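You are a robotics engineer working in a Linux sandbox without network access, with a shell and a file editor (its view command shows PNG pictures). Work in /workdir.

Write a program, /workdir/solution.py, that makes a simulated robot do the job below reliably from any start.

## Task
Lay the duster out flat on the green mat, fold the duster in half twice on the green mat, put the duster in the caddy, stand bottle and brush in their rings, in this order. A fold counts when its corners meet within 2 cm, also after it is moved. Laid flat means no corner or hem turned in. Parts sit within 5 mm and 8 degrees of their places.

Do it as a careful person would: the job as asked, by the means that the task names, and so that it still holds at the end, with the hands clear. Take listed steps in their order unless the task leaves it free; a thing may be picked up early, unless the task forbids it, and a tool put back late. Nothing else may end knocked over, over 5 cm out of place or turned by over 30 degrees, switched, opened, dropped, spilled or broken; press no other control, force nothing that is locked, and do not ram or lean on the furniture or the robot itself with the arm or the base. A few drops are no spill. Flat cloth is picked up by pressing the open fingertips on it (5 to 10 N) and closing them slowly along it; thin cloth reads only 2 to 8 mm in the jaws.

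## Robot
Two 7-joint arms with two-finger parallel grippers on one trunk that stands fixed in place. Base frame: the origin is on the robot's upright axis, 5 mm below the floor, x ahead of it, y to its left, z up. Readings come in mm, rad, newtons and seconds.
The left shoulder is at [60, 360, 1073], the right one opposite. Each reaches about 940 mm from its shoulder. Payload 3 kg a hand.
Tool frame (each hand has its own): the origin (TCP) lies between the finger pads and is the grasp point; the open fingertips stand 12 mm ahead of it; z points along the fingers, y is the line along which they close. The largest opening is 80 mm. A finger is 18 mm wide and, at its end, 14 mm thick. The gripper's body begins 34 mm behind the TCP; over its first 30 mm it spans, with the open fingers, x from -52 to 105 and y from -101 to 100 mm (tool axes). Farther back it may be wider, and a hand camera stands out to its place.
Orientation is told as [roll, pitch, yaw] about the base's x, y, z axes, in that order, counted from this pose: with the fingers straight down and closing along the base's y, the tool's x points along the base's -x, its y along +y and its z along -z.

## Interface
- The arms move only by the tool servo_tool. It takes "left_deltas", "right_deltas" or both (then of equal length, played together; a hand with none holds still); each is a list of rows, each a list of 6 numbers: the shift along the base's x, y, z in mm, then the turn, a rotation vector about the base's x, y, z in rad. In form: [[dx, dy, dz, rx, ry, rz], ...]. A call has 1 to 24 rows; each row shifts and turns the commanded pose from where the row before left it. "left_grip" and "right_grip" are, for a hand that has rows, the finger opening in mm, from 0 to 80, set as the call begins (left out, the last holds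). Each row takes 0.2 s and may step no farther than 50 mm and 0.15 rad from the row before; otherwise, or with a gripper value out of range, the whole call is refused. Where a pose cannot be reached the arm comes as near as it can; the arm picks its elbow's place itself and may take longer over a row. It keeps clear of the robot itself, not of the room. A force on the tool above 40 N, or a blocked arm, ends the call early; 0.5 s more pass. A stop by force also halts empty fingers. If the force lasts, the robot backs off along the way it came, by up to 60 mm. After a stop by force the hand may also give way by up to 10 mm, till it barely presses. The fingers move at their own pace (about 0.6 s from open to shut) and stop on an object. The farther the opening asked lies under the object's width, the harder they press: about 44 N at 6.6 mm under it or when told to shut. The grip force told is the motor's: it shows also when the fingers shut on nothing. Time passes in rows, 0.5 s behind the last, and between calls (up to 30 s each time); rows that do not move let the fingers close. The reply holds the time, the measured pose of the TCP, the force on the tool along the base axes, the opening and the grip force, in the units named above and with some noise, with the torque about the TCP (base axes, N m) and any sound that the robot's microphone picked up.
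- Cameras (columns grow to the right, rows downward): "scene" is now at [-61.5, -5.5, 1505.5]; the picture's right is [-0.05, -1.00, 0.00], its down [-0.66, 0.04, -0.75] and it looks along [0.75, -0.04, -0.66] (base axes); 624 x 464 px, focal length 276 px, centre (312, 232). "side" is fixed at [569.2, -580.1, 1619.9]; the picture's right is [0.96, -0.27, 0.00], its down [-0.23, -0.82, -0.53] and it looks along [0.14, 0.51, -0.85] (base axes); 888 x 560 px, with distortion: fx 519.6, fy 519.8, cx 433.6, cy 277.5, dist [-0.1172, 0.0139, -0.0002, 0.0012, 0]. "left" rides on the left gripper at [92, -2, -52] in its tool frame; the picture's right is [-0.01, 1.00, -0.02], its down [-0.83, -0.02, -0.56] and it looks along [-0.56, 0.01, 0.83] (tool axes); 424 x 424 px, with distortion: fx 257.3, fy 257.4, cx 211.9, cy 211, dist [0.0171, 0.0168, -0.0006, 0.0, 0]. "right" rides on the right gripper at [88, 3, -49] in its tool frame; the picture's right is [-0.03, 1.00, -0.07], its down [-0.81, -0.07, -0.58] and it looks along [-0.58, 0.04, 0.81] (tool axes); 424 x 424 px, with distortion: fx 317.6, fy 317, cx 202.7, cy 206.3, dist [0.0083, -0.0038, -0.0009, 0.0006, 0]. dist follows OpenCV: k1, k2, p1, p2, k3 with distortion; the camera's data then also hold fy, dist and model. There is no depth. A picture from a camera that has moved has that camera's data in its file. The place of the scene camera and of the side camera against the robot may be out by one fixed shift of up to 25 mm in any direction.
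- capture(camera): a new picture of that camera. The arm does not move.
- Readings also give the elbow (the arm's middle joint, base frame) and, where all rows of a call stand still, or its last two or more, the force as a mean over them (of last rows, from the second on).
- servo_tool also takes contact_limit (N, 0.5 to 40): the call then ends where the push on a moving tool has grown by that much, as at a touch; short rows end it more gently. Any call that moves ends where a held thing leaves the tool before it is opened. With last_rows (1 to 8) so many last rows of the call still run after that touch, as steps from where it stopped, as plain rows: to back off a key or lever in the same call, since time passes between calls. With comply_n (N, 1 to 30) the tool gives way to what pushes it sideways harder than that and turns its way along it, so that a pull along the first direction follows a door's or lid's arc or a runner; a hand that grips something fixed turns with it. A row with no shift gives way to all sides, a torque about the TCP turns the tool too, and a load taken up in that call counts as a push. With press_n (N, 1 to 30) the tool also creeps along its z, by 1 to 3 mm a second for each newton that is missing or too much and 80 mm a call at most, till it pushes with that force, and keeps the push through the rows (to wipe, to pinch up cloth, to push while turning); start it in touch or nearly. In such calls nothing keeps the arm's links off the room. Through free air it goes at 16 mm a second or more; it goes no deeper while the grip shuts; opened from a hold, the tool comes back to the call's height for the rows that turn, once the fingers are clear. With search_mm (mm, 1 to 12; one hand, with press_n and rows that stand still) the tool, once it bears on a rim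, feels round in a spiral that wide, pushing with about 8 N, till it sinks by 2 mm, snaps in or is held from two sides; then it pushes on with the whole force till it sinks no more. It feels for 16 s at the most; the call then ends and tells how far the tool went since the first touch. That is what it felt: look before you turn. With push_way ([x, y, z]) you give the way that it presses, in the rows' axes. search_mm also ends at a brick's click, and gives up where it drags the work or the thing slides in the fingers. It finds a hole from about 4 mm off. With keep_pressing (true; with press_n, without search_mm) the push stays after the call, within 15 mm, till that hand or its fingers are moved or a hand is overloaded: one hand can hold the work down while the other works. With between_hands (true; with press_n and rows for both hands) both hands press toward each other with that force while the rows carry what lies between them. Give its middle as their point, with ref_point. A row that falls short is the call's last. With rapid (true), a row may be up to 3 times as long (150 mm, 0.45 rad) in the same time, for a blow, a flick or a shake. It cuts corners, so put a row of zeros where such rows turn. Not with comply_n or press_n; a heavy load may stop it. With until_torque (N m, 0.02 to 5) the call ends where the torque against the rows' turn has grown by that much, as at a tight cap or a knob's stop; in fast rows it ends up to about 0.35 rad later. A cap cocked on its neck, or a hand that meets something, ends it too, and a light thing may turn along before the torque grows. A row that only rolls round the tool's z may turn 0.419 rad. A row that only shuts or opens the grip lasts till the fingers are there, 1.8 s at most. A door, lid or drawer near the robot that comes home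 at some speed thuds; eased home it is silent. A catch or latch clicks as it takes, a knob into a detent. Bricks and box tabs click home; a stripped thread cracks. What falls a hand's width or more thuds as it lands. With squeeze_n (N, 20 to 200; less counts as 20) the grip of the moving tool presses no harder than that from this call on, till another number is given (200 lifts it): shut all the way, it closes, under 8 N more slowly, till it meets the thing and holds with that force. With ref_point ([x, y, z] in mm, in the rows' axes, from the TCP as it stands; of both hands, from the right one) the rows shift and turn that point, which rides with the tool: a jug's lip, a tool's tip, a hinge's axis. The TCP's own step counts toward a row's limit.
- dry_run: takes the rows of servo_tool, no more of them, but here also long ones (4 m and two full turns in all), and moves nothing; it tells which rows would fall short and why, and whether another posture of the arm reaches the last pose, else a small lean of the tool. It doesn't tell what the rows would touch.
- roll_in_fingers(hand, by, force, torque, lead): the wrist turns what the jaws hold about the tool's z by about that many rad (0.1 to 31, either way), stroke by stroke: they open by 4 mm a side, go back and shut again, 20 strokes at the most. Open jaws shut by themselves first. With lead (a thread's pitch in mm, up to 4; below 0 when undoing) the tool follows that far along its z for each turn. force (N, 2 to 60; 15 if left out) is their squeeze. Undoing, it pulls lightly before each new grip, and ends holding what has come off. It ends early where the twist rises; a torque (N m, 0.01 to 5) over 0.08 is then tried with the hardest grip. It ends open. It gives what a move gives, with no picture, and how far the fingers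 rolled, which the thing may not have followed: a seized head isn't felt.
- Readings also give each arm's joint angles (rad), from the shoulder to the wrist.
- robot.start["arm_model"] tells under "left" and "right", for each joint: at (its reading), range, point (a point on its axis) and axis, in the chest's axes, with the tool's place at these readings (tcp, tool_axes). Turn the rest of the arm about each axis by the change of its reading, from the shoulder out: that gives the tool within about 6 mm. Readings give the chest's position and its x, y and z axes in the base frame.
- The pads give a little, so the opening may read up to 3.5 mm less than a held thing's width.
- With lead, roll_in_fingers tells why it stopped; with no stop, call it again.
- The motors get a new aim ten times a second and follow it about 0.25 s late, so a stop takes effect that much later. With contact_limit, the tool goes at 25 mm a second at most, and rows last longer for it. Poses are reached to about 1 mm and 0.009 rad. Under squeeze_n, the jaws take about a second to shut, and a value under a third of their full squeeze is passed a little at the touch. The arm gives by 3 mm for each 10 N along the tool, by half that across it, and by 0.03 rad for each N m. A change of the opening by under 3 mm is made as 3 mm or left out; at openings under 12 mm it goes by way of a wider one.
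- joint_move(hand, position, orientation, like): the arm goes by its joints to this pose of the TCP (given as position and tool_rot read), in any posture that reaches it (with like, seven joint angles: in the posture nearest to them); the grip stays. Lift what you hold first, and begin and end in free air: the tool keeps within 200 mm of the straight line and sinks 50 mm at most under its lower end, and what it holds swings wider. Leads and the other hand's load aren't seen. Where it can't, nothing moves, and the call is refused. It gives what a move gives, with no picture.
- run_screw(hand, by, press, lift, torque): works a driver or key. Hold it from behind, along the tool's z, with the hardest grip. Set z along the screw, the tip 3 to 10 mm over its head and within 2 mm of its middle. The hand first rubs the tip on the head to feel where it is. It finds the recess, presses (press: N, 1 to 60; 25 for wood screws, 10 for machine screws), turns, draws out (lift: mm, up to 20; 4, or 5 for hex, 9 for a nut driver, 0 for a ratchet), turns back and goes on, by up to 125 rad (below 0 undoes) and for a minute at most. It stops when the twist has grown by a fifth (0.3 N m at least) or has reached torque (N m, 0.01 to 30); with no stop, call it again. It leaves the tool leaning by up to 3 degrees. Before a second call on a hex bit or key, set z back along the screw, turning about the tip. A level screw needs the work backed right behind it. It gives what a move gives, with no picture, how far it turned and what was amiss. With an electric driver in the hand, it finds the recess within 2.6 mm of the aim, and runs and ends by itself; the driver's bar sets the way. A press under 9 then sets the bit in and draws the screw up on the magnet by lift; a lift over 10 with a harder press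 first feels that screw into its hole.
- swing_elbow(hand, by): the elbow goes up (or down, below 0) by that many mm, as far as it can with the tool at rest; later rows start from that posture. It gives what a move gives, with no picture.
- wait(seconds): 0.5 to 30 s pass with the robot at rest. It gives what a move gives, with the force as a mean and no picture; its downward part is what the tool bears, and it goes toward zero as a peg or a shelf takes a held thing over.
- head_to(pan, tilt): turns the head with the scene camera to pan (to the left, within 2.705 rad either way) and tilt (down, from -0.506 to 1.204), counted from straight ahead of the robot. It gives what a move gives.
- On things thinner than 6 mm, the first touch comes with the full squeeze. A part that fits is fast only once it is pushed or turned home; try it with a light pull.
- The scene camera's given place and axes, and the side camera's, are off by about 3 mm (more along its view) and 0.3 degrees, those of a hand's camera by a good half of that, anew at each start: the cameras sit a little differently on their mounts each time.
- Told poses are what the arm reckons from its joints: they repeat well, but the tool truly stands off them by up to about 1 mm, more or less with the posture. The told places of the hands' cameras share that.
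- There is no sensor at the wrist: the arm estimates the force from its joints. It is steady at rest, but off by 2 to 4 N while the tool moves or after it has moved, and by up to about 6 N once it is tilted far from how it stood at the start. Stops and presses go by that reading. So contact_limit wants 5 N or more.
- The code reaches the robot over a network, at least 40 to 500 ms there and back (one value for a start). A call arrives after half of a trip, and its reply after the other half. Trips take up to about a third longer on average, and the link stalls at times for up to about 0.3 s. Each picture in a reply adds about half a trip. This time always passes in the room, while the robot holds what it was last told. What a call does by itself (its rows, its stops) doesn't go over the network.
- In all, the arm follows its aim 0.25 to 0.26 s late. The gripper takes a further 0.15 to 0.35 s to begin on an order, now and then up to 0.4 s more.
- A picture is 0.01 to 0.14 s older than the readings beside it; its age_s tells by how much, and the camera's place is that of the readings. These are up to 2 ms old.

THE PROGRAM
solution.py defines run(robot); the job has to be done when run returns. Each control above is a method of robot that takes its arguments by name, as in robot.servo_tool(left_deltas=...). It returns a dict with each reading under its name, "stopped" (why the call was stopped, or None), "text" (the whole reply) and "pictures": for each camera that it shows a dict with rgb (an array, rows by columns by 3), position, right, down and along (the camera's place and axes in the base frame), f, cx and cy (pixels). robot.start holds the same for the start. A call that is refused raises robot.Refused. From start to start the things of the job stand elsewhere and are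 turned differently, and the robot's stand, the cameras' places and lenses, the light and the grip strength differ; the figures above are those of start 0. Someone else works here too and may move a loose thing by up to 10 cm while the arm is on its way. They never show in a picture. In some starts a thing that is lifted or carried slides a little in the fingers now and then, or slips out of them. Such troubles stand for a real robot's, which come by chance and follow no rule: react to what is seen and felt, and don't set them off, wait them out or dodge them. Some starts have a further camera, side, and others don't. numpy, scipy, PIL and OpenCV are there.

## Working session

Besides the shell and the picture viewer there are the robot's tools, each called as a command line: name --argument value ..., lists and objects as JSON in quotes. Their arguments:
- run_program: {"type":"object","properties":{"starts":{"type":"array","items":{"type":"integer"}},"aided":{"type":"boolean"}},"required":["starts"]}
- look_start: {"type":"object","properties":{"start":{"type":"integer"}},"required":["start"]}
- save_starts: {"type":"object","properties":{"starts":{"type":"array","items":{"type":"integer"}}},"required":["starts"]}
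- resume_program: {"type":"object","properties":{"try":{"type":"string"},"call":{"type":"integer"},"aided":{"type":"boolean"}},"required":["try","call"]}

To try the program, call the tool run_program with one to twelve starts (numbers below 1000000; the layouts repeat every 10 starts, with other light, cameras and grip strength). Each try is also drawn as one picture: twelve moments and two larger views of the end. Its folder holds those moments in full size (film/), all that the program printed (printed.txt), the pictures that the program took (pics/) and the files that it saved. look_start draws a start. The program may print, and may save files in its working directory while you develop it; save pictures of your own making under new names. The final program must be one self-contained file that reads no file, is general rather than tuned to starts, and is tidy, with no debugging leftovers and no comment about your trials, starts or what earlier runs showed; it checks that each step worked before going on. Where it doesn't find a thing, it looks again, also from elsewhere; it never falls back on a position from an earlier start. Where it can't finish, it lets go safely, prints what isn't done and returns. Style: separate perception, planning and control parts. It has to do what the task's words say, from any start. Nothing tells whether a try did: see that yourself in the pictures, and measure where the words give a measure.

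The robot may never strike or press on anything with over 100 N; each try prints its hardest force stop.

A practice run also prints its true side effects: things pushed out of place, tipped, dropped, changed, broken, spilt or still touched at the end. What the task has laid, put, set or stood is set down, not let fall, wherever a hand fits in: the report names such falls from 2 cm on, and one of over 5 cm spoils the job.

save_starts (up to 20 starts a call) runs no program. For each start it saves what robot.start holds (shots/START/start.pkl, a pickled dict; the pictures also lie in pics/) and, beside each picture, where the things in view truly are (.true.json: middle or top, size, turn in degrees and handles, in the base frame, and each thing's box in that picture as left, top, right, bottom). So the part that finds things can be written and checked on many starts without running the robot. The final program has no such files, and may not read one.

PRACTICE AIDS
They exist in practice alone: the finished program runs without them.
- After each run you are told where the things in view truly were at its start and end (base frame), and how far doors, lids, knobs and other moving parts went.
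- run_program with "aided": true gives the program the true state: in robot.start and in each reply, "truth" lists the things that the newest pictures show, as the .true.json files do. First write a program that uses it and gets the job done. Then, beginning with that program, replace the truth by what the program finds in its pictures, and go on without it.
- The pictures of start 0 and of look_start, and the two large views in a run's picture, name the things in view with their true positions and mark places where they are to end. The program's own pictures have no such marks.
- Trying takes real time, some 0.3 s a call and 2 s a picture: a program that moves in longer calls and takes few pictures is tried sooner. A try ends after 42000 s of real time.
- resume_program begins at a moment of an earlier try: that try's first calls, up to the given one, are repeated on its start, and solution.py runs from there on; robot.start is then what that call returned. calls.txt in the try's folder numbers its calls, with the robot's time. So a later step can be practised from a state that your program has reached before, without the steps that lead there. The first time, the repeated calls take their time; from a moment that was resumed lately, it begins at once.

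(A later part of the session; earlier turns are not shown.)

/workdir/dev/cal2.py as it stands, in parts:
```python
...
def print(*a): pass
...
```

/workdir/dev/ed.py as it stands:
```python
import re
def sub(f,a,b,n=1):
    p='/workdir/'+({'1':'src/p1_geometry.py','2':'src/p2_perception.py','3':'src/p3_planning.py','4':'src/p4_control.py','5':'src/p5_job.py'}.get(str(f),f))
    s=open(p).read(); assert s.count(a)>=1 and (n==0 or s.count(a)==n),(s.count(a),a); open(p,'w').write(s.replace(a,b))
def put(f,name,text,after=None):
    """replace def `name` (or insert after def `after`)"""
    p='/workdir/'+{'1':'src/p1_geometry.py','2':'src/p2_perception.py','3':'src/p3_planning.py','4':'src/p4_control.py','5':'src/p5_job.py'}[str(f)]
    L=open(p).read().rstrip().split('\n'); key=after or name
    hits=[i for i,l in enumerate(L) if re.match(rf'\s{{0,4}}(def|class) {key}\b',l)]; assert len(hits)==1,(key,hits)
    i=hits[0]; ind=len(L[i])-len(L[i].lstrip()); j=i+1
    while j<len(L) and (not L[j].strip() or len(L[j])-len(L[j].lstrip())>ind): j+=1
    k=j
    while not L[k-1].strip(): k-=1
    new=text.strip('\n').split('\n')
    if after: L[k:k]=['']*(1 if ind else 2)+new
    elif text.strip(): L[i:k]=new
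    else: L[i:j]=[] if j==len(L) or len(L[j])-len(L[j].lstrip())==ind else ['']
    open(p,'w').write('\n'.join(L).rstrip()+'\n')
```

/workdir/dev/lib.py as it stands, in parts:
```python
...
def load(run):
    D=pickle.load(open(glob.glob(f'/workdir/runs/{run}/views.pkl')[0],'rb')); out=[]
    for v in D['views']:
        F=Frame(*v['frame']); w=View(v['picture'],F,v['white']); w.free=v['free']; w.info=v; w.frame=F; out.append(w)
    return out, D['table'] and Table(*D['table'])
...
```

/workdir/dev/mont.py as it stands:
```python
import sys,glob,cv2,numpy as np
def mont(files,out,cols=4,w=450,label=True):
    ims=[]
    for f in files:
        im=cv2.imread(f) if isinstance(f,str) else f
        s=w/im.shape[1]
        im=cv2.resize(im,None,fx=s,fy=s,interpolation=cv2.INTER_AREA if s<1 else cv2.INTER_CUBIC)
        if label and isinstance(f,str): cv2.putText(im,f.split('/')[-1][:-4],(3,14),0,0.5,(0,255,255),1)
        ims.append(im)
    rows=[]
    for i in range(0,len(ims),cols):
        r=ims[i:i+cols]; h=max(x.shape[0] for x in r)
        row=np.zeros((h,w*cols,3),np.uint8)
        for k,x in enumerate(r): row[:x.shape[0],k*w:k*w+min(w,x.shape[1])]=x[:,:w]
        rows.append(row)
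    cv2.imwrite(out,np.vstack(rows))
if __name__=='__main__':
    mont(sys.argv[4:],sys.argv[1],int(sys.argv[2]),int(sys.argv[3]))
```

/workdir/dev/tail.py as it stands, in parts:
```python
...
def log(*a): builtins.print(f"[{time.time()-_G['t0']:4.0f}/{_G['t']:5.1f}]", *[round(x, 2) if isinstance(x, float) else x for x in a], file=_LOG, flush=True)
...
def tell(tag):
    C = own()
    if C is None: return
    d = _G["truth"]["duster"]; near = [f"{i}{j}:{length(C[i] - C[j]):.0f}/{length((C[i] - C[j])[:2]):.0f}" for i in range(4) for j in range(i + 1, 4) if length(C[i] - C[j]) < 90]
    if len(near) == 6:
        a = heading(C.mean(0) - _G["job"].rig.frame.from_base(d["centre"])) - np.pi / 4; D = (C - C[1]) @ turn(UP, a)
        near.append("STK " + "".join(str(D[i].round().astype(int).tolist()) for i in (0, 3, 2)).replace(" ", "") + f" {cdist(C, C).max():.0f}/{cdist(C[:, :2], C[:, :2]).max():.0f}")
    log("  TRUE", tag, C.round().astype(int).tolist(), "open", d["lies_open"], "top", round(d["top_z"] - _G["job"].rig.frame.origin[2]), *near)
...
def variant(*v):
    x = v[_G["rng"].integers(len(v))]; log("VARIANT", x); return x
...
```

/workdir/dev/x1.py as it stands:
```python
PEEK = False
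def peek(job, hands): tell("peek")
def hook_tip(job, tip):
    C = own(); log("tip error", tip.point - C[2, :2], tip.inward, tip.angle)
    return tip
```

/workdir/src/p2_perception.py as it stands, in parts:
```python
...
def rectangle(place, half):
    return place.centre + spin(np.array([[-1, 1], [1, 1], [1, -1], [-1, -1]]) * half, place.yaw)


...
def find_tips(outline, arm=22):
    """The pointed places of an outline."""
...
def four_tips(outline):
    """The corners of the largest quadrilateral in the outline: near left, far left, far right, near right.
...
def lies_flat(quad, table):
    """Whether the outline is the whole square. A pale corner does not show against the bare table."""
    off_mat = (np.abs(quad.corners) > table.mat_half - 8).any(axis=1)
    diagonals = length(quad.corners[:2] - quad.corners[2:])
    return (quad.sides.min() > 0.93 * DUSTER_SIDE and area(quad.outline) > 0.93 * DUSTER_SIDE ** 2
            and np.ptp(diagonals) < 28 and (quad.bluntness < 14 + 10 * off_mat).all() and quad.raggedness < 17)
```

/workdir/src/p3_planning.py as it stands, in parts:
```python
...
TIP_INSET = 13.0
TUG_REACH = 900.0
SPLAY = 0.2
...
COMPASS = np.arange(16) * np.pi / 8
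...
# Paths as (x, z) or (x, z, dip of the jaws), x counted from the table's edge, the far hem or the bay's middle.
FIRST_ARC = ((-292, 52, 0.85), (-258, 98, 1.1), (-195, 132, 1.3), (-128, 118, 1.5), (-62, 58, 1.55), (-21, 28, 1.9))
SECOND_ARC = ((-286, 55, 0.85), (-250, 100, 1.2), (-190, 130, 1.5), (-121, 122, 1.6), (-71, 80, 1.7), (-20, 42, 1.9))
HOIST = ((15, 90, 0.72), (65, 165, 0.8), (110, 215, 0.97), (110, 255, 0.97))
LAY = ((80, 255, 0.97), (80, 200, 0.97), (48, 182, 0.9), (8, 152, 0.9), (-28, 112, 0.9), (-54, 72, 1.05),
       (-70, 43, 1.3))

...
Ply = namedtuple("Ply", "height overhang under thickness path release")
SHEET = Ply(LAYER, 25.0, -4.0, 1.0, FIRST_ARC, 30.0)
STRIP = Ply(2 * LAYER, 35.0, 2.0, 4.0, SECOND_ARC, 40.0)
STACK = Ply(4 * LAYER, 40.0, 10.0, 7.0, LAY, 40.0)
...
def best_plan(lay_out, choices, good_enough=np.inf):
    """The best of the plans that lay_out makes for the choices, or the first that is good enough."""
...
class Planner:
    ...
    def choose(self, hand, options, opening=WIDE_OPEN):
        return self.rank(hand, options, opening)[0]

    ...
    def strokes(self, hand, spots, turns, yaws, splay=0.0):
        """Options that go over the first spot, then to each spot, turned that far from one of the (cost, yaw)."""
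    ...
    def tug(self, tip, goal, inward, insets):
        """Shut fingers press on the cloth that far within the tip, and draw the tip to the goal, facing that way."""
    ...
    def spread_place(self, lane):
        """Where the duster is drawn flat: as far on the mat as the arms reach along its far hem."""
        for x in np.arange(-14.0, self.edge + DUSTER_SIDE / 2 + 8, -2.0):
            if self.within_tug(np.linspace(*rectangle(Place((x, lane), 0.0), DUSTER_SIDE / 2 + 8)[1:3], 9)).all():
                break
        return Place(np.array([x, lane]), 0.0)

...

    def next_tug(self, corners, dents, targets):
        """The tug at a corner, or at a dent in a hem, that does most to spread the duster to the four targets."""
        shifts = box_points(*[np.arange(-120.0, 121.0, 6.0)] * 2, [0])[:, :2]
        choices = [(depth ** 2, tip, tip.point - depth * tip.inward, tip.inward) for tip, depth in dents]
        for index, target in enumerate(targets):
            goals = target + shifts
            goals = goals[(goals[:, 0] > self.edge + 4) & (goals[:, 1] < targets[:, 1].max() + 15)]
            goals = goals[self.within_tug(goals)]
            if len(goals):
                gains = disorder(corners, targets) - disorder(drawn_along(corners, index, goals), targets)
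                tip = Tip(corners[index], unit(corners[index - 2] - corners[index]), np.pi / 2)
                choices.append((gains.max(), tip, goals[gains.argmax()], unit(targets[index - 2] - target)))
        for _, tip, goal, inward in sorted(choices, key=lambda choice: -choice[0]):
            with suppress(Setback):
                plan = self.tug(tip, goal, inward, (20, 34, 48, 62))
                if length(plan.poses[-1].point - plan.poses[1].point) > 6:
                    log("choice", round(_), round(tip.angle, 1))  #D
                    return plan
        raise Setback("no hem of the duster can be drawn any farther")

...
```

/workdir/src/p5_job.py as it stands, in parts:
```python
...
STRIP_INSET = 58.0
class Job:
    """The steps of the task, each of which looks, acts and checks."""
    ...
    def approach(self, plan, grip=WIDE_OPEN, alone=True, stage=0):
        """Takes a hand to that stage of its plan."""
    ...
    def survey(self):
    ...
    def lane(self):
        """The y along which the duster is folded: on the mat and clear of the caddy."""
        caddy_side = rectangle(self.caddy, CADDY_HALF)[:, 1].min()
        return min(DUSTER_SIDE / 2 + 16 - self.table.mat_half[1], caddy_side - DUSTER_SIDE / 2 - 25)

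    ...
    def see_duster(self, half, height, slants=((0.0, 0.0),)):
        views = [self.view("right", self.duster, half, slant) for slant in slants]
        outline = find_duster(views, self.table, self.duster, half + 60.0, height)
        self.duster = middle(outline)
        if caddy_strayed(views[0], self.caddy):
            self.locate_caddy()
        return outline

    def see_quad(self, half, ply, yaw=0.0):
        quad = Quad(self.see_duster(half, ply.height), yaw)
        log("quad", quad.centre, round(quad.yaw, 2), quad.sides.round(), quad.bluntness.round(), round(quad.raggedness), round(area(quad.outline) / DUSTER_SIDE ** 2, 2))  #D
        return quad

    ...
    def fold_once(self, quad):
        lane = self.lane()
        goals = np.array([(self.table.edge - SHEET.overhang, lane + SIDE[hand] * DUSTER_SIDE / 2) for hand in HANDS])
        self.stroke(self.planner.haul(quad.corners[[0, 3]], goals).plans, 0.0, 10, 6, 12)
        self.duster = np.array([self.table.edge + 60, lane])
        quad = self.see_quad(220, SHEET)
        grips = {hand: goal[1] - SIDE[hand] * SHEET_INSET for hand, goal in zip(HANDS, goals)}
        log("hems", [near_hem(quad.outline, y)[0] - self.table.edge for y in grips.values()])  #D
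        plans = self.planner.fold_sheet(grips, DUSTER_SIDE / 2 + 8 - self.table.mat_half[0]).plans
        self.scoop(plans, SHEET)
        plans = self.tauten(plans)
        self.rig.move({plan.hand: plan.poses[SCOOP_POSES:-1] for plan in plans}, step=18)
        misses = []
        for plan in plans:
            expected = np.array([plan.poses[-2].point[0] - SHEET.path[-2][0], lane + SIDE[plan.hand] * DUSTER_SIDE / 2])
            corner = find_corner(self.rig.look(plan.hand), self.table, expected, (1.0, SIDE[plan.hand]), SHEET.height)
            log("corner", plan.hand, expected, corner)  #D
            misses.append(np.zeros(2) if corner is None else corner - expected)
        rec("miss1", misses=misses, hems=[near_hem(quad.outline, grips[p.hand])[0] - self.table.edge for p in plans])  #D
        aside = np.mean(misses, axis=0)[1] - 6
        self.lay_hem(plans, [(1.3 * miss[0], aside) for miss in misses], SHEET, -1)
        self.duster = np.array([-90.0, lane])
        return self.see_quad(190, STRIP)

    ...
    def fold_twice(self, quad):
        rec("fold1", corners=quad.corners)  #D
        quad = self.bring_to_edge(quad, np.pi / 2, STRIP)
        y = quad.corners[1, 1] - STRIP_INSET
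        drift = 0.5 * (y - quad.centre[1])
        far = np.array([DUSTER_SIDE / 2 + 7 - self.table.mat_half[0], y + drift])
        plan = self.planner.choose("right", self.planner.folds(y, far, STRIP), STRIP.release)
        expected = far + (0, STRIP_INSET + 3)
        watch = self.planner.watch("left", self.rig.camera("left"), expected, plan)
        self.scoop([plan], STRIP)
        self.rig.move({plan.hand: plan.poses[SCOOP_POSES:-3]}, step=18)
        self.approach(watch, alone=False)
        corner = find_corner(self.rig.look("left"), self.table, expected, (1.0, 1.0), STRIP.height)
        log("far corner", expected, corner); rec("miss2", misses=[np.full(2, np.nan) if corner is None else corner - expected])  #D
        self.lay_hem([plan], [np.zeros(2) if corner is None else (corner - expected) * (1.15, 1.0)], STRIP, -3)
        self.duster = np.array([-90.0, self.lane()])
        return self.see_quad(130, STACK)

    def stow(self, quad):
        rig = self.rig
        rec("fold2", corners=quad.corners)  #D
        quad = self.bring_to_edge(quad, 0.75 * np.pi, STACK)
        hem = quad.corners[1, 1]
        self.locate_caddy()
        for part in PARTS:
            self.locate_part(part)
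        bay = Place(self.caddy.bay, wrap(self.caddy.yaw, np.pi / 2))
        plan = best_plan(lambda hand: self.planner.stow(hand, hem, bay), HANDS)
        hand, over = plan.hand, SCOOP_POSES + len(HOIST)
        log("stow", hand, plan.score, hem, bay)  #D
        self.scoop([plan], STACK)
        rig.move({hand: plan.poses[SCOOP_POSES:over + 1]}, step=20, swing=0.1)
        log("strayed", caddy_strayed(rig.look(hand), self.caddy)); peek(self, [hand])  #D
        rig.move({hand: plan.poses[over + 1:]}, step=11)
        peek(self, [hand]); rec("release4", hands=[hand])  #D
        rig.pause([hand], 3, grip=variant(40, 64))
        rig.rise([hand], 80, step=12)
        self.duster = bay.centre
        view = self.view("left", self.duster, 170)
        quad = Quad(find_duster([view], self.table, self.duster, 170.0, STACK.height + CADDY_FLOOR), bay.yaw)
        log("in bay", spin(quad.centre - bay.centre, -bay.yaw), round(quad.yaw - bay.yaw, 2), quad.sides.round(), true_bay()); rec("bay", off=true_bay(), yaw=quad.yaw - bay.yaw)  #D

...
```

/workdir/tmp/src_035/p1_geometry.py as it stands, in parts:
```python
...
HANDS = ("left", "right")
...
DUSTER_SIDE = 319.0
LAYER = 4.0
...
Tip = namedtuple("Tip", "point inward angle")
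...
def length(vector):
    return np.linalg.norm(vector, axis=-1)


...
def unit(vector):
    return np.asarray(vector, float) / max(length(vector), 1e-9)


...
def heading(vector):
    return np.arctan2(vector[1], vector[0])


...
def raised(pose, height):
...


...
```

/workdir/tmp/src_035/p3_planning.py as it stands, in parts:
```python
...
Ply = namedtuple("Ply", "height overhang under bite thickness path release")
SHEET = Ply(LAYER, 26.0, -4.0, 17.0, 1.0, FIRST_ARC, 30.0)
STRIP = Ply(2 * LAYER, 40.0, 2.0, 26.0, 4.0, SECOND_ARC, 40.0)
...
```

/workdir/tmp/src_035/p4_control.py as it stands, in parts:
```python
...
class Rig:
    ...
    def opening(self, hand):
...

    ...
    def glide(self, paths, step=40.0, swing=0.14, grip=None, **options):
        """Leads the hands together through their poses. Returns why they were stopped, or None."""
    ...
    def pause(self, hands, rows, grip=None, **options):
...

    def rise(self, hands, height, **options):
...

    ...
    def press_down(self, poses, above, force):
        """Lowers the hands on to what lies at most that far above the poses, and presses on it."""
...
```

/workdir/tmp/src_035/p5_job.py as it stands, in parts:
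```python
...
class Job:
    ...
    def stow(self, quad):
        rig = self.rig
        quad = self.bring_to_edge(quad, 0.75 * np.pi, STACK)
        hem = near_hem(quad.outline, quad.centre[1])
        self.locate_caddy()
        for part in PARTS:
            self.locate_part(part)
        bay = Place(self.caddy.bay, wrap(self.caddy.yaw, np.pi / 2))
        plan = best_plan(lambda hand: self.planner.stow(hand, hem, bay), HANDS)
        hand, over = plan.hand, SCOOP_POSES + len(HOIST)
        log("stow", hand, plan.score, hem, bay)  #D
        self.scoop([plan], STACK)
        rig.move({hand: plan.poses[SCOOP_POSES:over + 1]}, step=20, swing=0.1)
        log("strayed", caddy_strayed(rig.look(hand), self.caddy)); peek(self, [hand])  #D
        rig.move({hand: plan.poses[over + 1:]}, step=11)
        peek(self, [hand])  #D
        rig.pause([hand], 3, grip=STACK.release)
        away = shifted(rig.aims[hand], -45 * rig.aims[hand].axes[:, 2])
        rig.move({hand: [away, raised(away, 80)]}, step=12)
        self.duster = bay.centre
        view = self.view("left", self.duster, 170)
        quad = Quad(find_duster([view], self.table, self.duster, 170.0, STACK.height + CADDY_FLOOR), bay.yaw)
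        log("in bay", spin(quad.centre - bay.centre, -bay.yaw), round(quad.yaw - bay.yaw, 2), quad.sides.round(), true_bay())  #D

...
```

```bash
cd /workdir && cat > tmp/e.py <<'E'
exec(open('/workdir/dev/ed.py').read())
sub(3,"(-21, 28, 1.9))","(-18, 28, 1.9))")
sub(3,"(-71, 80, 1.7), (-20, 42, 1.9))","(-70, 80, 1.7), (-18, 42, 1.9))")
sub(3,"""(48, 182, 0.9), (8, 152, 0.9), (-28, 112, 0.9), (-54, 72, 1.05),
       (-70, 43, 1.3))""","""(52, 182, 0.9), (13, 152, 0.9), (-23, 112, 0.9), (-49, 72, 1.05),
       (-65, 43, 1.3))""")
sub(3,"LAY = ((80, 255, 0.97), (80, 200, 0.97),","LAY = ((83, 255, 0.97), (83, 200, 0.97),")
sub(3,"SHEET = Ply(LAYER, 25.0,","SHEET = Ply(LAYER, 26.0,")
sub(5,"grip=variant(40, 64)","grip=STACK.release")
sub(5,"np.mean(misses, axis=0)[1] - 6","np.mean(misses, axis=0)[1] - 7")
sub(5,"far + (0, STRIP_INSET + 3)","far + (0, STRIP_INSET)")
E
python tmp/e.py; cat dev/rs.py; ls runs | tail -30; python - <<'E'
import json,glob
t=json.load(open(glob.glob('/workdir/shots/0/pics/*scene*.true.json')[0]))
for x in (t.get('things',t) if isinstance(t,dict) else t): print({k:v for k,v in x.items() if k not in('box',)})
E
```

```text
import sys,glob,pickle,numpy as np
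from scipy.spatial.distance import cdist
np.set_printoptions(precision=1,suppress=True,linewidth=200,legacy='1.25')
def I(v): return ','.join(f'{x:+.0f}' for x in np.ravel(v))
def stk(r):
    C=r['C']; d=C.mean(0)-r['centre']; a=np.arctan2(d[1],d[0])-np.pi/4; c,s=np.cos(a),np.sin(a)
    return (C-C[1])@np.array([[c,-s,0],[s,c,0],[0,0,1]])
def S(r):
    D=stk(r); return ' '.join(I(D[i,:2]) for i in (0,3,2))+f" ={cdist(D[:,:2],D[:,:2]).max():.0f}/{cdist(D,D).max():.0f}"
def J(r,h):
    p,A=r['pose'][h]; n=A[:,1]*np.sign(A[0,1]); return f"{h[0]} z{p[2]:.0f} d{np.arctan2(np.hypot(*n[:2]),n[2]):.1f} s{np.arcsin(np.cross([0,0,1],n)@A[:,2]/np.hypot(*n[:2])):+.1f}"
def recs(names):
    for n in names:
        for d in sorted(glob.glob(f'/workdir/runs/{n}_*')):
            try: yield d.split('start')[-1],pickle.load(open(d+'/rec.pkl','rb'))
            except FileNotFoundError: print(d,'no rec')
if __name__=='__main__':
    R=list(recs([a for a in sys.argv[1:] if a[0]!='-'])); Q='-q' in sys.argv; P=(lambda *a:None) if Q else print
    print('fold1'); T=[]
    for s,r in R:
        if 'fold1' not in r: print(s,'-'); continue
        o=[]; row=[]
        for k,(h,n,f) in enumerate((('right',0,1),('left',3,2))):
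            p=r['release1']['pose'][h][0]; C=r['fold1']['C']; row+=[*(C[n]-C[f])]
            o.append(f"{J(r['release1'],h)} hem{r['miss1']['hems'][k]:.0f} miss {I(r['miss1']['misses'][k])} l{r['release1']['C'][n,2]-p[2]:.0f} t-x {C[n,0]-p[0]:.0f} gap {I(C[n]-C[f])}")
        P(s,' | '.join(o)); T.append(row)
    print('mean',np.mean(T,0),'sd',np.std(T,0)); print('fold2'); T=[]
    for s,r in R:
        if 'fold2' not in r: print(s,'-'); continue
        h=r['release2']['hands'][0]; p=r['release2']['pose'][h][0]; C=r['fold2']['C']; T.append(stk(r['fold2'])[[0,3,2],:2].ravel())
        P(s,J(r['release2'],h),f"w{r['scoop2']['w'][h]} err{I(r['edge2']['err'][0])} yaw{r['edge2']['yaw']:+.2f} miss",I(r['miss2']['misses'][0]),'held',I(r['release2']['C'][3]-p),I(r['release2']['C'][2]-p),'t-x',I((C[3]-p)[:2]),'|',S(r['fold2']))
    print('mean',np.mean(T,0),'sd',np.std(T,0)); print('stow'); T=[]; U=[]
    for s,r in R:
        if 'bay' not in r: print(s,'-'); continue
        h=r['release4']['hands'][0]; T.append(stk(r['bay'])[[0,3,2],:2].ravel()); U.append(T[-1]-stk(r['fold2'])[[0,3,2],:2].ravel())
        P(s,J(r['release4'],h),f"w{r['scoop4']['w'][h]} edge",S(r['edge4']),'| bay',S(r['bay']),'off',I(r['bay']['off']),f"{r['bay']['yaw']:+.2f}")
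    print('mean',np.mean(T,0),'sd',np.std(T,0)); print('change',np.mean(U,0),'sd',np.std(U,0))
035_start45
035_start48
035_start50
035_start51
035_start52
035_start53
035_start54
035_start56
035_start57
035_start59
036_start60
036_start61
036_start62
036_start63
036_start64
036_start65
036_start66
036_start67
036_start68
036_start69
037_start60
037_start61
037_start63
037_start64
037_start65
037_start66
037_start67
037_start68
037_start72
037_start79
{'name': 'duster', 'centre': [757.0, -393.0, 763.0], 'corners': [[792.0, -290.0, 753.0], [629.0, -355.0, 752.0], [609.0, -460.0, 749.0], [868.0, -434.0, 748.0]], 'top_z': 804.0, 'own_corners': [[747.0, -414.0, 747.0], [868.0, -434.0, 748.0], [732.0, -291.0, 749.0], [609.0, -460.0, 749.0]], 'lies_open': 0.36}
{'name': 'green mat', 'top': [772.0, -140.0, 745.0], 'size': [420.0, 360.0], 'yaw': -85.0}
{'name': 'caddy', 'top': [666.0, 158.0, 749.0], 'size': [200.0, 200.0], 'yaw': -84.0}
{'name': 'caddy', 'centre': [706.0, 162.0, 765.0], 'size': [210.0, 290.0, 40.0], 'yaw': -84.0, 'tilt': 0, 'foot_top_z': [745.0, 785.0]}
{'name': 'shelf cleaner bottle', 'centre': [794.0, 369.0, 816.0], 'size': [49.0, 49.0, 142.0], 'yaw': -98.0, 'tilt': 0, 'foot_top_z': [745.0, 887.0]}
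{'name': 'round shelf brush', 'centre': [667.0, 312.0, 793.0], 'size': [42.0, 42.0, 96.0], 'yaw': -75.0, 'tilt': 0, 'foot_top_z': [745.0, 841.0]}
```

```bash
cd /workdir && ls runs/033_start52 runs/033_start52/pics; cat runs/033_start52/log.txt | cut -c1-200 | tail -40; cat runs/033_start52/calls.txt | cut -c1-200 | tail -30
```

```text
runs/033_start52:
calls.txt
film
film.png
log.txt
pics
printed.txt
solution.py
views.pkl

runs/033_start52/pics:
000_left.json
000_left.png
000_right.json
000_right.png
000_scene.json
000_scene.png
000_side.json
000_side.png
003_scene.json
003_scene.png
004_right.json
004_right.png
007_right.json
007_right.png
009_right.json
009_right.png
019_scene.json
019_scene.png
020_left.json
020_left.png
023_left.json
023_left.png
024_scene.json
024_scene.png
026_scene.json
026_scene.png
028_left.json
028_left.png
031_left.json
031_left.png
033_left.json
033_left.png
036_left.json
036_left.png
042_left.json
042_left.png
049_left.json
049_left.png
052_scene.json
052_scene.png
054_left.json
054_left.png
057_left.json
057_left.png
059_left.json
059_left.png
068_left.json
068_left.png
071_scene.json
071_scene.png
073_left.json
073_left.png
076_left.json
076_left.png
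078_left.json
078_left.png
080_left.json
080_left.png
083_left.json
083_left.png
085_left.json
085_left.png
087_left.json
087_left.png
090_left.json
090_left.png
094_left.json
094_left.png
096_scene.json
096_scene.png
098_left.json
098_left.png
100_left.json
100_left.png
103_left.json
103_left.png
105_left.json
105_left.png
107_left.json
107_left.png
110_left.json
110_left.png
112_left.json
112_left.png
114_left.json
114_left.png
118_left.json
118_left.png
[  34/ 46.6] part bottle [(1.0, array([ 53.6, 483.2]))]
[  36/ 48.6] part brush [(1.0, array([-80.3, 498.6]))]
[  37/ 48.6] stand bottle left 2.83 [ 0.5  0.1 -0.9] -0.0
[  39/ 52.7] part bottle [(1.0, array([ 55.9, 482.2]))]
[  39/ 52.7] sighted [ 53.6 483.2] [ 55.9 482.2] [ 53.5 480.9  70.7]
[  43/ 57.4] gripped 28.2
[  49/ 61.9] ring [ 64.1 372.7] Ring(centre=array([ 65.3, 371.7]), radius=29.5) 0.4 27.9 [ 63.2 372.2] [ -0.9  -0.4 -65.9]
[  56/ 68.9] seated [-0.7  0.6  2.9] 27.9
[  59/ 72.6] part bottle [(1.0, array([ 64.6, 373.2]))]
[  59/ 72.6] stood [-0.8  1.5] [ 0.1 -0.8]
[  68/ 83.6] caddy [-39.5 323.4] -0.02
[  71/ 86.2] part brush [(1.0, array([-81.9, 497.8]))]
[  72/ 86.2] stand brush left 2.59 [ 0.4  0.2 -0.9] -0.0
[  75/ 90.5] part brush [(1.0, array([-79.3, 498.3]))]
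[  75/ 90.5] sighted [-81.9 497.8] [-79.3 498.3] [-80.2 496.2  47.7]
[  78/ 95.2] gripped 32.0
[  83/ 99.8]   STOP servo_tool stopped in row 11 (left hand): the held thing left the tool; the commanded pose is now the measured one
[  83/ 99.8] SETBACK a move was cut short (stopped in row 11 (left hand): the held thing left the tool; the commanded pose is now the measured one)
[  86/103.3] after [-71.4 275.2  24.7] 91
[  94/114.1] caddy [-39.6 323.4] -0.02
[  96/116.9] part brush []
[  99/119.5] part brush []
[ 101/122.1] part brush []
[ 103/124.8] part brush []
[ 106/127.8] part brush []
[ 109/131.1] part brush []
[ 112/135.7] part brush []
[ 112/135.7] SETBACK the brush was not found standing
[ 116/139.5] after [-71.4 275.2  24.7] 91
[ 124/150.3] caddy [-39.8 323.4] -0.02
[ 126/152.9] part brush []
[ 129/155.6] part brush []
[ 131/157.8] part brush []
[ 133/160.4] part brush []
[ 135/163.4] part brush []
[ 137/166.7] part brush []
[ 140/171.0] part brush []
[ 140/171.0] SETBACK the brush was not found standing
[ 143/174.9] after [-71.4 275.2  24.7] 91
[ 143/174.9] END calls 96
67 127.8 s servo_tool
68 128.1 s capture
69 131.1 s servo_tool
70 131.4 s capture
71 135.7 s servo_tool
72 135.9 s capture
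73 137.8 s servo_tool
74 139.5 s servo_tool
75 139.9 s capture
76 145.0 s servo_tool
77 145.4 s capture
78 150.3 s servo_tool
79 150.6 s capture
80 152.9 s servo_tool
81 153.2 s capture
82 155.6 s servo_tool
83 155.9 s capture
84 157.8 s servo_tool
85 158.1 s capture
86 160.4 s servo_tool
87 160.7 s capture
88 163.4 s servo_tool
89 163.7 s capture
90 166.7 s servo_tool
91 166.9 s capture
92 171.0 s servo_tool
93 171.3 s capture
94 173.1 s servo_tool
95 174.9 s servo_tool
96 175.3 s capture
```

```bash
cd /workdir && P=runs/033_start52/pics; python dev/mont.py tmp/m.png 3 424 $P/031_left.png $P/036_left.png $P/042_left.png $P/059_left.png $P/068_left.png $P/073_left.png; cat runs/033_start52/printed.txt | tail -5; grep -n "" runs/033_start45/log.txt | cut -c1-200 | sed -n 3,40p
```

```text
3:[  32/ 44.9] caddy [ 30.7 295.6] 0.18
4:[  35/ 48.5] part bottle [(1.0, array([ 49.1, 484.8]))]
5:[  37/ 51.2] part brush [(0.78, array([-76.3, 473.1]))]
6:[  38/ 51.2] stand bottle left 2.82 [ 0.3 -0.1 -0.9] -0.0
7:[  41/ 55.8] part bottle [(1.0, array([ 50.2, 484.9]))]
8:[  41/ 55.8] sighted [ 49.1 484.8] [ 50.2 484.9] [ 49.6 483.8  70.6]
9:[  44/ 60.4] gripped 28.3
10:[  45/ 62.0]   STOP servo_tool stopped in row 5 (left hand): the held thing left the tool; the commanded pose is now the measured one
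11:[  45/ 62.0] SETBACK a move was cut short (stopped in row 5 (left hand): the held thing left the tool; the commanded pose is now the measured one)
12:[  48/ 65.9] after [ 49.6 483.8  70.6] 0
13:[  56/ 78.8] caddy [ 31.  295.5] 0.18
14:[  58/ 81.8] part bottle [(1.0, array([ 49.2, 485. ]))]
15:[  62/ 88.1] part brush [(1.0, array([-73.5, 472.4]))]
16:[  63/ 88.1] stand bottle left 2.82 [ 0.3 -0.1 -0.9] -0.0
17:[  70/ 98.2] part bottle [(1.0, array([ 50.4, 485.1]))]
18:[  70/ 98.2] sighted [ 49.2 485. ] [ 50.4 485.1] [ 49.6 483.8  70.6]
19:[  73/102.8] gripped 28.3
20:[  78/106.8] ring [124.4 363.6] Ring(centre=array([124.4, 362.4]), radius=30.0) 0.4 28.3 [122.6 362.5] [ -1.1   0.2 -60.7]
21:[  85/113.6] seated [ 0.2 -0.7 -1.5] 28.3
22:[  89/118.2] part bottle [(1.0, array([124.1, 362.9]))]
23:[  89/118.2] stood [-0.3  0.5] [ 0.4 -0.7]
24:[  98/131.6] caddy [ 30.  295.4] 0.18
25:[ 102/137.9] part brush [(1.0, array([-73.6, 472.4]))]
26:[ 104/137.9] no plan right -3.31
27:[ 104/137.9] stand brush left 1.27 [ 0.9  0.2 -0.3] -0.0
28:[ 110/147.5] part brush [(0.78, array([-71.2, 474.3]))]
29:[ 110/147.5] sighted [-73.6 472.4] [-71.2 474.3] [-74.5 473.4  47.6]
30:[ 113/152.4] gripped 32.9
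31:[ 117/157.2]   STOP servo_tool stopped in row 11 (left hand): the held thing left the tool; the commanded pose is now the measured one
32:[ 117/157.2] SETBACK a move was cut short (stopped in row 11 (left hand): the held thing left the tool; the commanded pose is now the measured one)
33:[ 120/160.8] after [  1.4 247.4  24.6] 91
34:[ 129/171.9] caddy [ 30.3 295.5] 0.18
35:[ 133/178.3] part brush []
36:[ 137/184.5] part brush []
37:[ 139/187.0] part brush []
38:[ 141/189.6] part brush []
39:[ 143/192.7] part brush []
40:[ 146/196.2] part brush []
```

View /workdir/tmp/m.png

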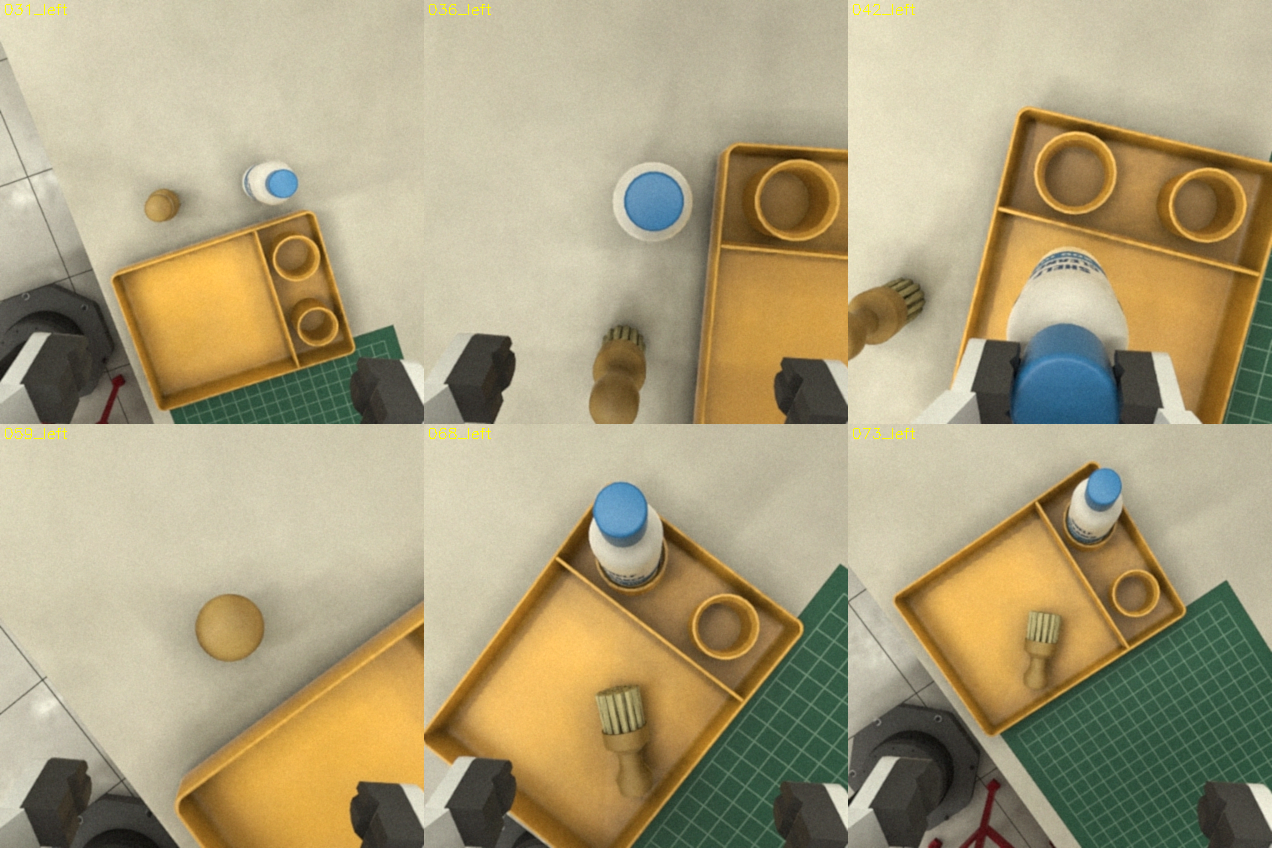

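```bash
cd /workdir && cat > tmp/t.py <<'E'
exec(open('/workdir/dev/lib.py').read())
for run in ('033_start52','033_start45'):
    V,T=load(run)
    for v in (V[5],V[-3]):
        print({k:x for k,x in v.info['truth']['round shelf brush'].items()}, np.degrees(v.frame.yaw))
E
python tmp/t.py; ls runs | grep -E '^03[23]'; grep -h "ring \|seated" runs/03[23]_*/log.txt | cut -c1-170
```

```text
{'name': 'round shelf brush', 'centre': [728.0, 339.0, 793.0], 'size': [42.0, 42.0, 96.0], 'yaw': -88.0, 'tilt': 0, 'foot_top_z': [745.0, 841.0]} -4.6199188232422035
{'name': 'round shelf brush', 'centre': [719.0, 118.0, 770.0], 'size': [42.0, 42.0, 96.0], 'yaw': -44.0, 'tilt': 91, 'foot_top_z': [743.0, 796.0]} -4.6199188232422035
{'name': 'round shelf brush', 'centre': [689.0, 265.0, 784.0], 'size': [42.0, 42.0, 96.0], 'yaw': -75.0, 'tilt': 0, 'foot_top_z': [736.0, 832.0]} 0.7742201685905461
{'name': 'round shelf brush', 'centre': [768.0, 40.0, 761.0], 'size': [42.0, 42.0, 96.0], 'yaw': -4.0, 'tilt': 91, 'foot_top_z': [734.0, 789.0]} 0.7742201685905461
032_start45
032_start48
033_start43
033_start44
033_start45
033_start49
033_start51
033_start52
033_start55
033_start65
[  46/ 63.6] ring [123.9 364.7] Ring(centre=array([123.9, 363. ]), radius=30.0) 0.4 28.3 [122.4 362.9] [ -0.1  -0.8 -63.2]
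[  53/ 70.6] seated [0.5 0.7 0.7] 28.3
[  42/ 54.0] ring [134.4 365. ] Ring(centre=array([135.6, 365.5]), radius=29.5) 0.4 28.2 [136.6 364.3] [  1.9  -0.3 -62.6]
[  48/ 60.1] seated [ 0.6 -0.5 -0.2] 28.3
[  72/ 93.0] ring [138.6 265.1] Ring(centre=array([139.3, 265.4]), radius=26.5) 0.4 32.5 [140.  264.4] [  1.7   0.3 -34.4]
[  78/ 99.2] seated [-0.2  0.6 -1.1] 32.5
[  43/ 55.1] ring [ 80.8 367.6] Ring(centre=array([ 81.3, 368.8]), radius=29.5) 0.4 28.4 [ 81.5 370.3] [  0.4  -0.7 -64.2]
[  49/ 61.3] seated [-0.2  0.1  0.7] 28.4
[  80/ 97.8] ring [119.6 276.1] Ring(centre=array([122.9, 276.6]), radius=26.5) 0.4 32.4 [119.8 277.9] [ -1.3  -0.7 -34.8]
[  83/101.3] seated [ 0.4 -0.5 47.6] 32.4
[  48/ 62.5] ring [ 52.4 376.8] Ring(centre=array([ 53.9, 377.3]), radius=29.0) 0.4 28.4 [ 53.8 378.1] [  0.7   0.2 -63.2]
[  55/ 69.5] seated [-0.3  0.2 -0.4] 28.4
[  87/107.1] ring [ 94.6 286.4] Ring(centre=array([ 94.1, 285.9]), radius=26.0) 0.4 32.2 [ 95.1 287. ] [  1.9   1.  -34.8]
[  93/113.8] seated [-0.9  0.  -1.1] 32.2
[  78/106.8] ring [124.4 363.6] Ring(centre=array([124.4, 362.4]), radius=30.0) 0.4 28.3 [122.6 362.5] [ -1.1   0.2 -60.7]
[  85/113.6] seated [ 0.2 -0.7 -1.5] 28.3
[  46/ 56.7] ring [120.5 347.9] Ring(centre=array([114.2, 352.4]), radius=29.5) 0.4 28.4 [112.9 348.1] [ -1.   -0.5 -62.4]
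[  53/ 62.7] seated [-0.4 -0.5 -0.2] 28.1
[  85/105.0] ring [ 98.5 252.6] Ring(centre=array([102.7, 254.1]), radius=26.0) 0.4 32.4 [100.7 249.8] [ -1.6  -2.2 -36.2]
[  92/111.0] seated [0.9 0.4 1.2] 32.4
[  46/ 59.3] ring [137.  392.1] Ring(centre=array([140. , 391.9]), radius=29.5) 0.4 28.5 [139.1 392.5] [ -1.7  -0.1 -62.1]
[  53/ 65.4] seated [ 1.3 -1.  -0.5] 28.2
[  82/ 99.2] ring [169.9 298.1] Ring(centre=array([171.1, 298.9]), radius=26.5) 0.4 32.1 [172.2 297.2] [ -0.7  -1.  -36.4]
[  88/105.3] seated [0.2 0.3 0.2] 32.1
[  49/ 61.9] ring [ 64.1 372.7] Ring(centre=array([ 65.3, 371.7]), radius=29.5) 0.4 27.9 [ 63.2 372.2] [ -0.9  -0.4 -65.9]
[  56/ 68.9] seated [-0.7  0.6  2.9] 27.9
[  46/ 60.9] ring [124.5 364.1] Ring(centre=array([124.7, 364.6]), radius=29.5) 0.4 28.2 [125.5 363.9] [  1.6  -0.9 -63.7]
[  52/ 66.6] seated [-0.6  0.9 15.4] 28.2
[  82/104.0] ring [141.  265.9] Ring(centre=array([144.2, 267.4]), radius=25.5) 0.36 32.4 [143.  265.4] [  0.2   0.2 -34.5]
[  88/110.6] seated [ 1.1  0.2 -0.2] 32.4
[  45/ 55.6] ring [123.3 363.4] Ring(centre=array([124.6, 364.7]), radius=29.0) 0.4 28.6 [122.9 364.3] [ -1.3   0.3 -61.3]
[  52/ 61.9] seated [-0.1 -1.1 -1.2] 28.3
[  82/ 96.7] ring [140.8 267.1] Ring(centre=array([141.6, 267.6]), radius=26.0) 0.4 33.0 [140.4 265.9] [  0.5  -0.  -34.8]
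[  88/103.1] seated [-0.8  0.2  0.1] 33.0
```

```bash
cd /workdir && cat dev/x3.py; grep -E "quad|tug" runs/037_start60/log.txt | cut -c13-130 | head -24; python dev/mont.py tmp/m.png 4 380 runs/037_start60/v0{3,4,5,6,8}.png runs/037_start60/v1{2,6}.png runs/037_start60/v20.png
```

```text
def _run(robot):
    job = Job(robot); job.survey(); job.spread()
 tug right [ -45. -157.] [ 86. 125.] 0.7
 quad [ 23.9 -45.4] 0.31 [292. 306. 241. 301.] [ 4. 23. 16. 12.] 14 0.77
 tug right [ -45. -222.] [-127. -217.] 0.0
 quad [  0.8 -56.7] 0.1 [276. 317. 271. 298.] [ 2. 13.  7.  4.] 14 0.83
 tug right [-122.   53.] [-175.   98.] 0.0
 quad [-24.7 -35.9] 0.1 [309. 319. 281. 320.] [ 8. 10.  2.  7.] 14 0.92
 tug right [-140. -196.] [-175. -187.] 0.0
 quad [-38.3 -39.8] -0.01 [315. 323. 276. 315.] [ 3. 13.  5.  3.] 14 0.92
 tug right [  77. -180.] [ 116. -181.] 0.4
 quad [-25.3 -46.1] 0.09 [302. 321. 291. 318.] [ 2.  7.  5. 10.] 15 0.94
 tug right [-143. -202.] [-175. -199.] 0.0
 quad [-34.7 -51.1] 0.0 [317. 322. 282. 319.] [ 3. 12.  7.  9.] 12 0.94
 tug right [  86. -191.] [ 116. -187.] 0.4
 quad [-23.3 -56.8] 0.1 [308. 319. 285. 321.] [ 3. 10.  5. 11.] 15 0.94
 tug right [-139. -218.] [-169. -205.] 0.0
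 quad [-30.2 -56.3] 0.02 [315. 329. 281. 307.] [ 1. 15.  4.  8.] 11 0.93
 tug right [-171.   74.] [-181.  104.] 0.0
 quad [-40.7 -43.2] -0.01 [323. 321. 279. 321.] [ 3. 12.  7.  7.] 16 0.95
 tug right [  77. -187.] [ 111. -187.] 0.4
 quad [-26.  -52.2] 0.07 [316. 321. 281. 321.] [ 3. 12.  4. 12.] 17 0.94
 tug right [-145. -211.] [-181. -193.] 0.0
 quad [-36.5 -50.7] -0.01 [317. 327. 282. 304.] [ 2. 15.  3.  6.] 10 0.93
 tug right [  81. -194.] [ 111. -193.] 0.4
 quad [-24.6 -58.7] 0.06 [317. 322. 281. 321.] [ 2. 12.  5. 13.] 17 0.94
```

View /workdir/tmp/m.png

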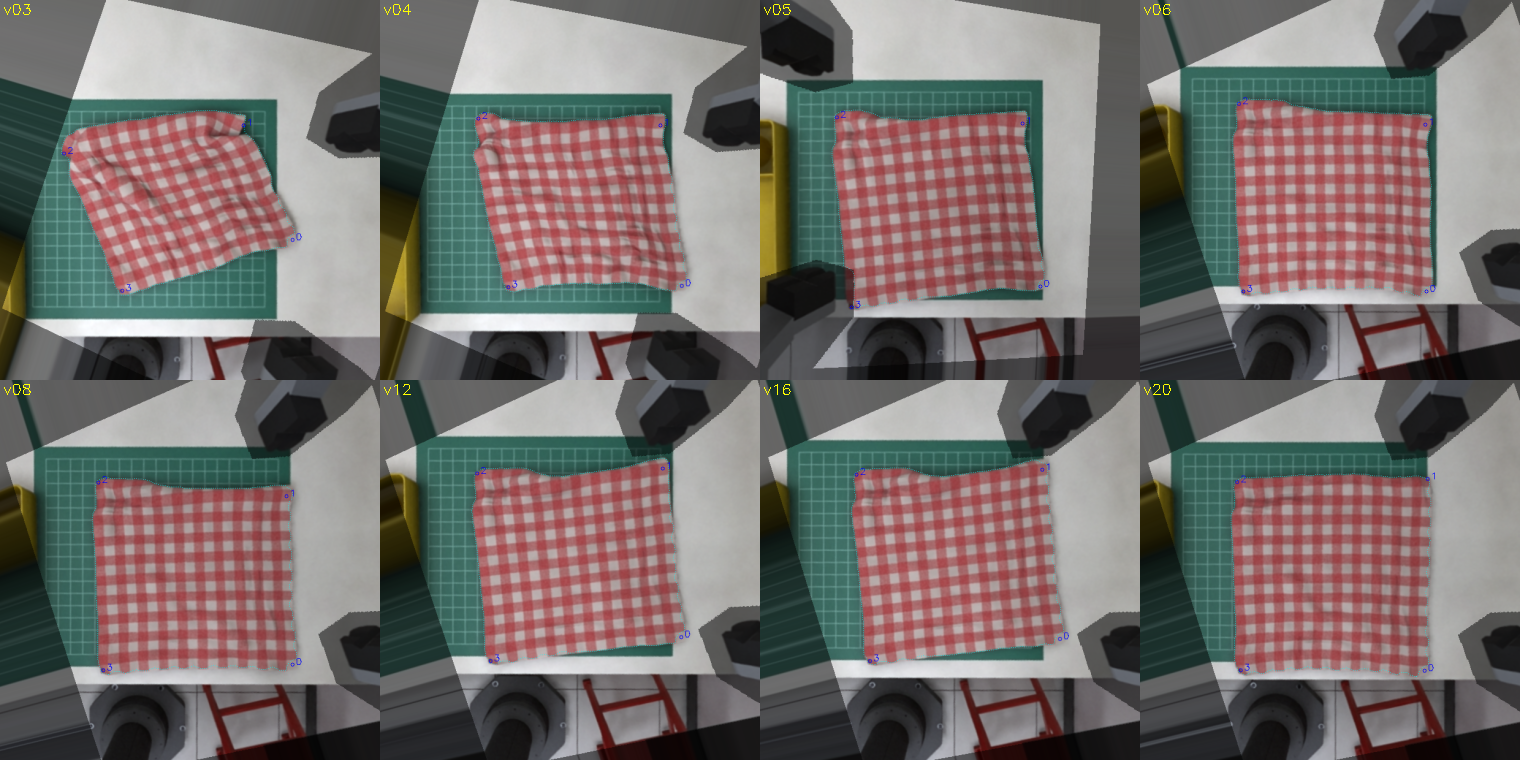

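```bash
cd /workdir && cat > tmp/e.py <<'E'
exec(open('/workdir/dev/ed.py').read())
put(3,'pluck','''
    def pluck(self, tip):
        """The fingers pinch the cloth up behind the tip, so that a tuck falls open, and lay it down inward."""
        yaws = [(0.25 * np.sin(yaw) ** 2, heading(tip.inward) + yaw) for yaw in COMPASS]
        spots = tip.point + np.outer((PLUCK_INSET, PLUCK_INSET + 50), tip.inward)
        return best_plan(lambda hand: self.choose(hand, self.strokes(hand, spots, (0, 0), yaws)), HANDS[::-1], 0.9)
''',after='next_tug')
sub(3,"TUG_REACH = 900.0","PLUCK_INSET = 55.0\nTUG_REACH = 900.0")
put(5,'pluck','''
    def pluck(self, plan):
        rig, hand = self.rig, plan.hand
        self.approach(plan, grip=30)
        rig.press_down({hand: plan.poses[1]}, 14, 7)
        rig.pause([hand], 6, grip=0, press_n=7, push_way=[0, 0, -1])
        log("pluck", plan.poses[1].point, rig.opening(hand))  #D
        rig.glide({hand: [raised(plan.poses[1], 75)]}, step=12)
        log("up", rig.opening(hand)); tell("up")  #D
        rig.glide({hand: [raised(plan.poses[2], 10)]}, step=12)
        rig.pause([hand], 2, grip=30)
        rig.rise([hand], 70)
''',after='tug')
E
python tmp/e.py; cat > dev/x5.py <<'E'
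def _run(robot):
    job = self = Job(robot); job.survey()
    outline = self.see_duster(170, LAYER, ((0.0, 0.0), (0.0, 0.9)))
    tip = max(find_tips(outline), key=lambda t: t.point[1] - 0.2 * t.point[0] - 30 * t.angle)
    tip = tip._replace(inward=unit(tip.inward + 0.6 * unit(self.duster - tip.point)))
    self.tug(self.planner.tug(tip, np.array([100.0, self.lane() + DUSTER_SIDE / 2 + 15]), unit((-0.6, -1)), [TIP_INSET]))
    self.duster = np.array([30.0, self.lane() - 30])
    for k in range(9):
        quad = self.see_quad(250, SHEET)
        if lies_flat(quad, self.table) and k > 3: log("FLAT"); break
        corners = four_tips(quad.outline)
        corners = np.where(length(corners - quad.corners)[:, None] < 20, quad.corners, corners)
        targets = rectangle(self.planner.spread_place(self.lane()), DUSTER_SIDE / 2)
        if k == 3: self.pluck(self.planner.pluck(Tip(corners[2], unit(corners[0] - corners[2]), 1.5)))
        else: self.tug(self.planner.next_tug(corners, [], targets))
E
python dev/build.py dev/x1.py dev/x5.py
```

```text
1510 lines
```

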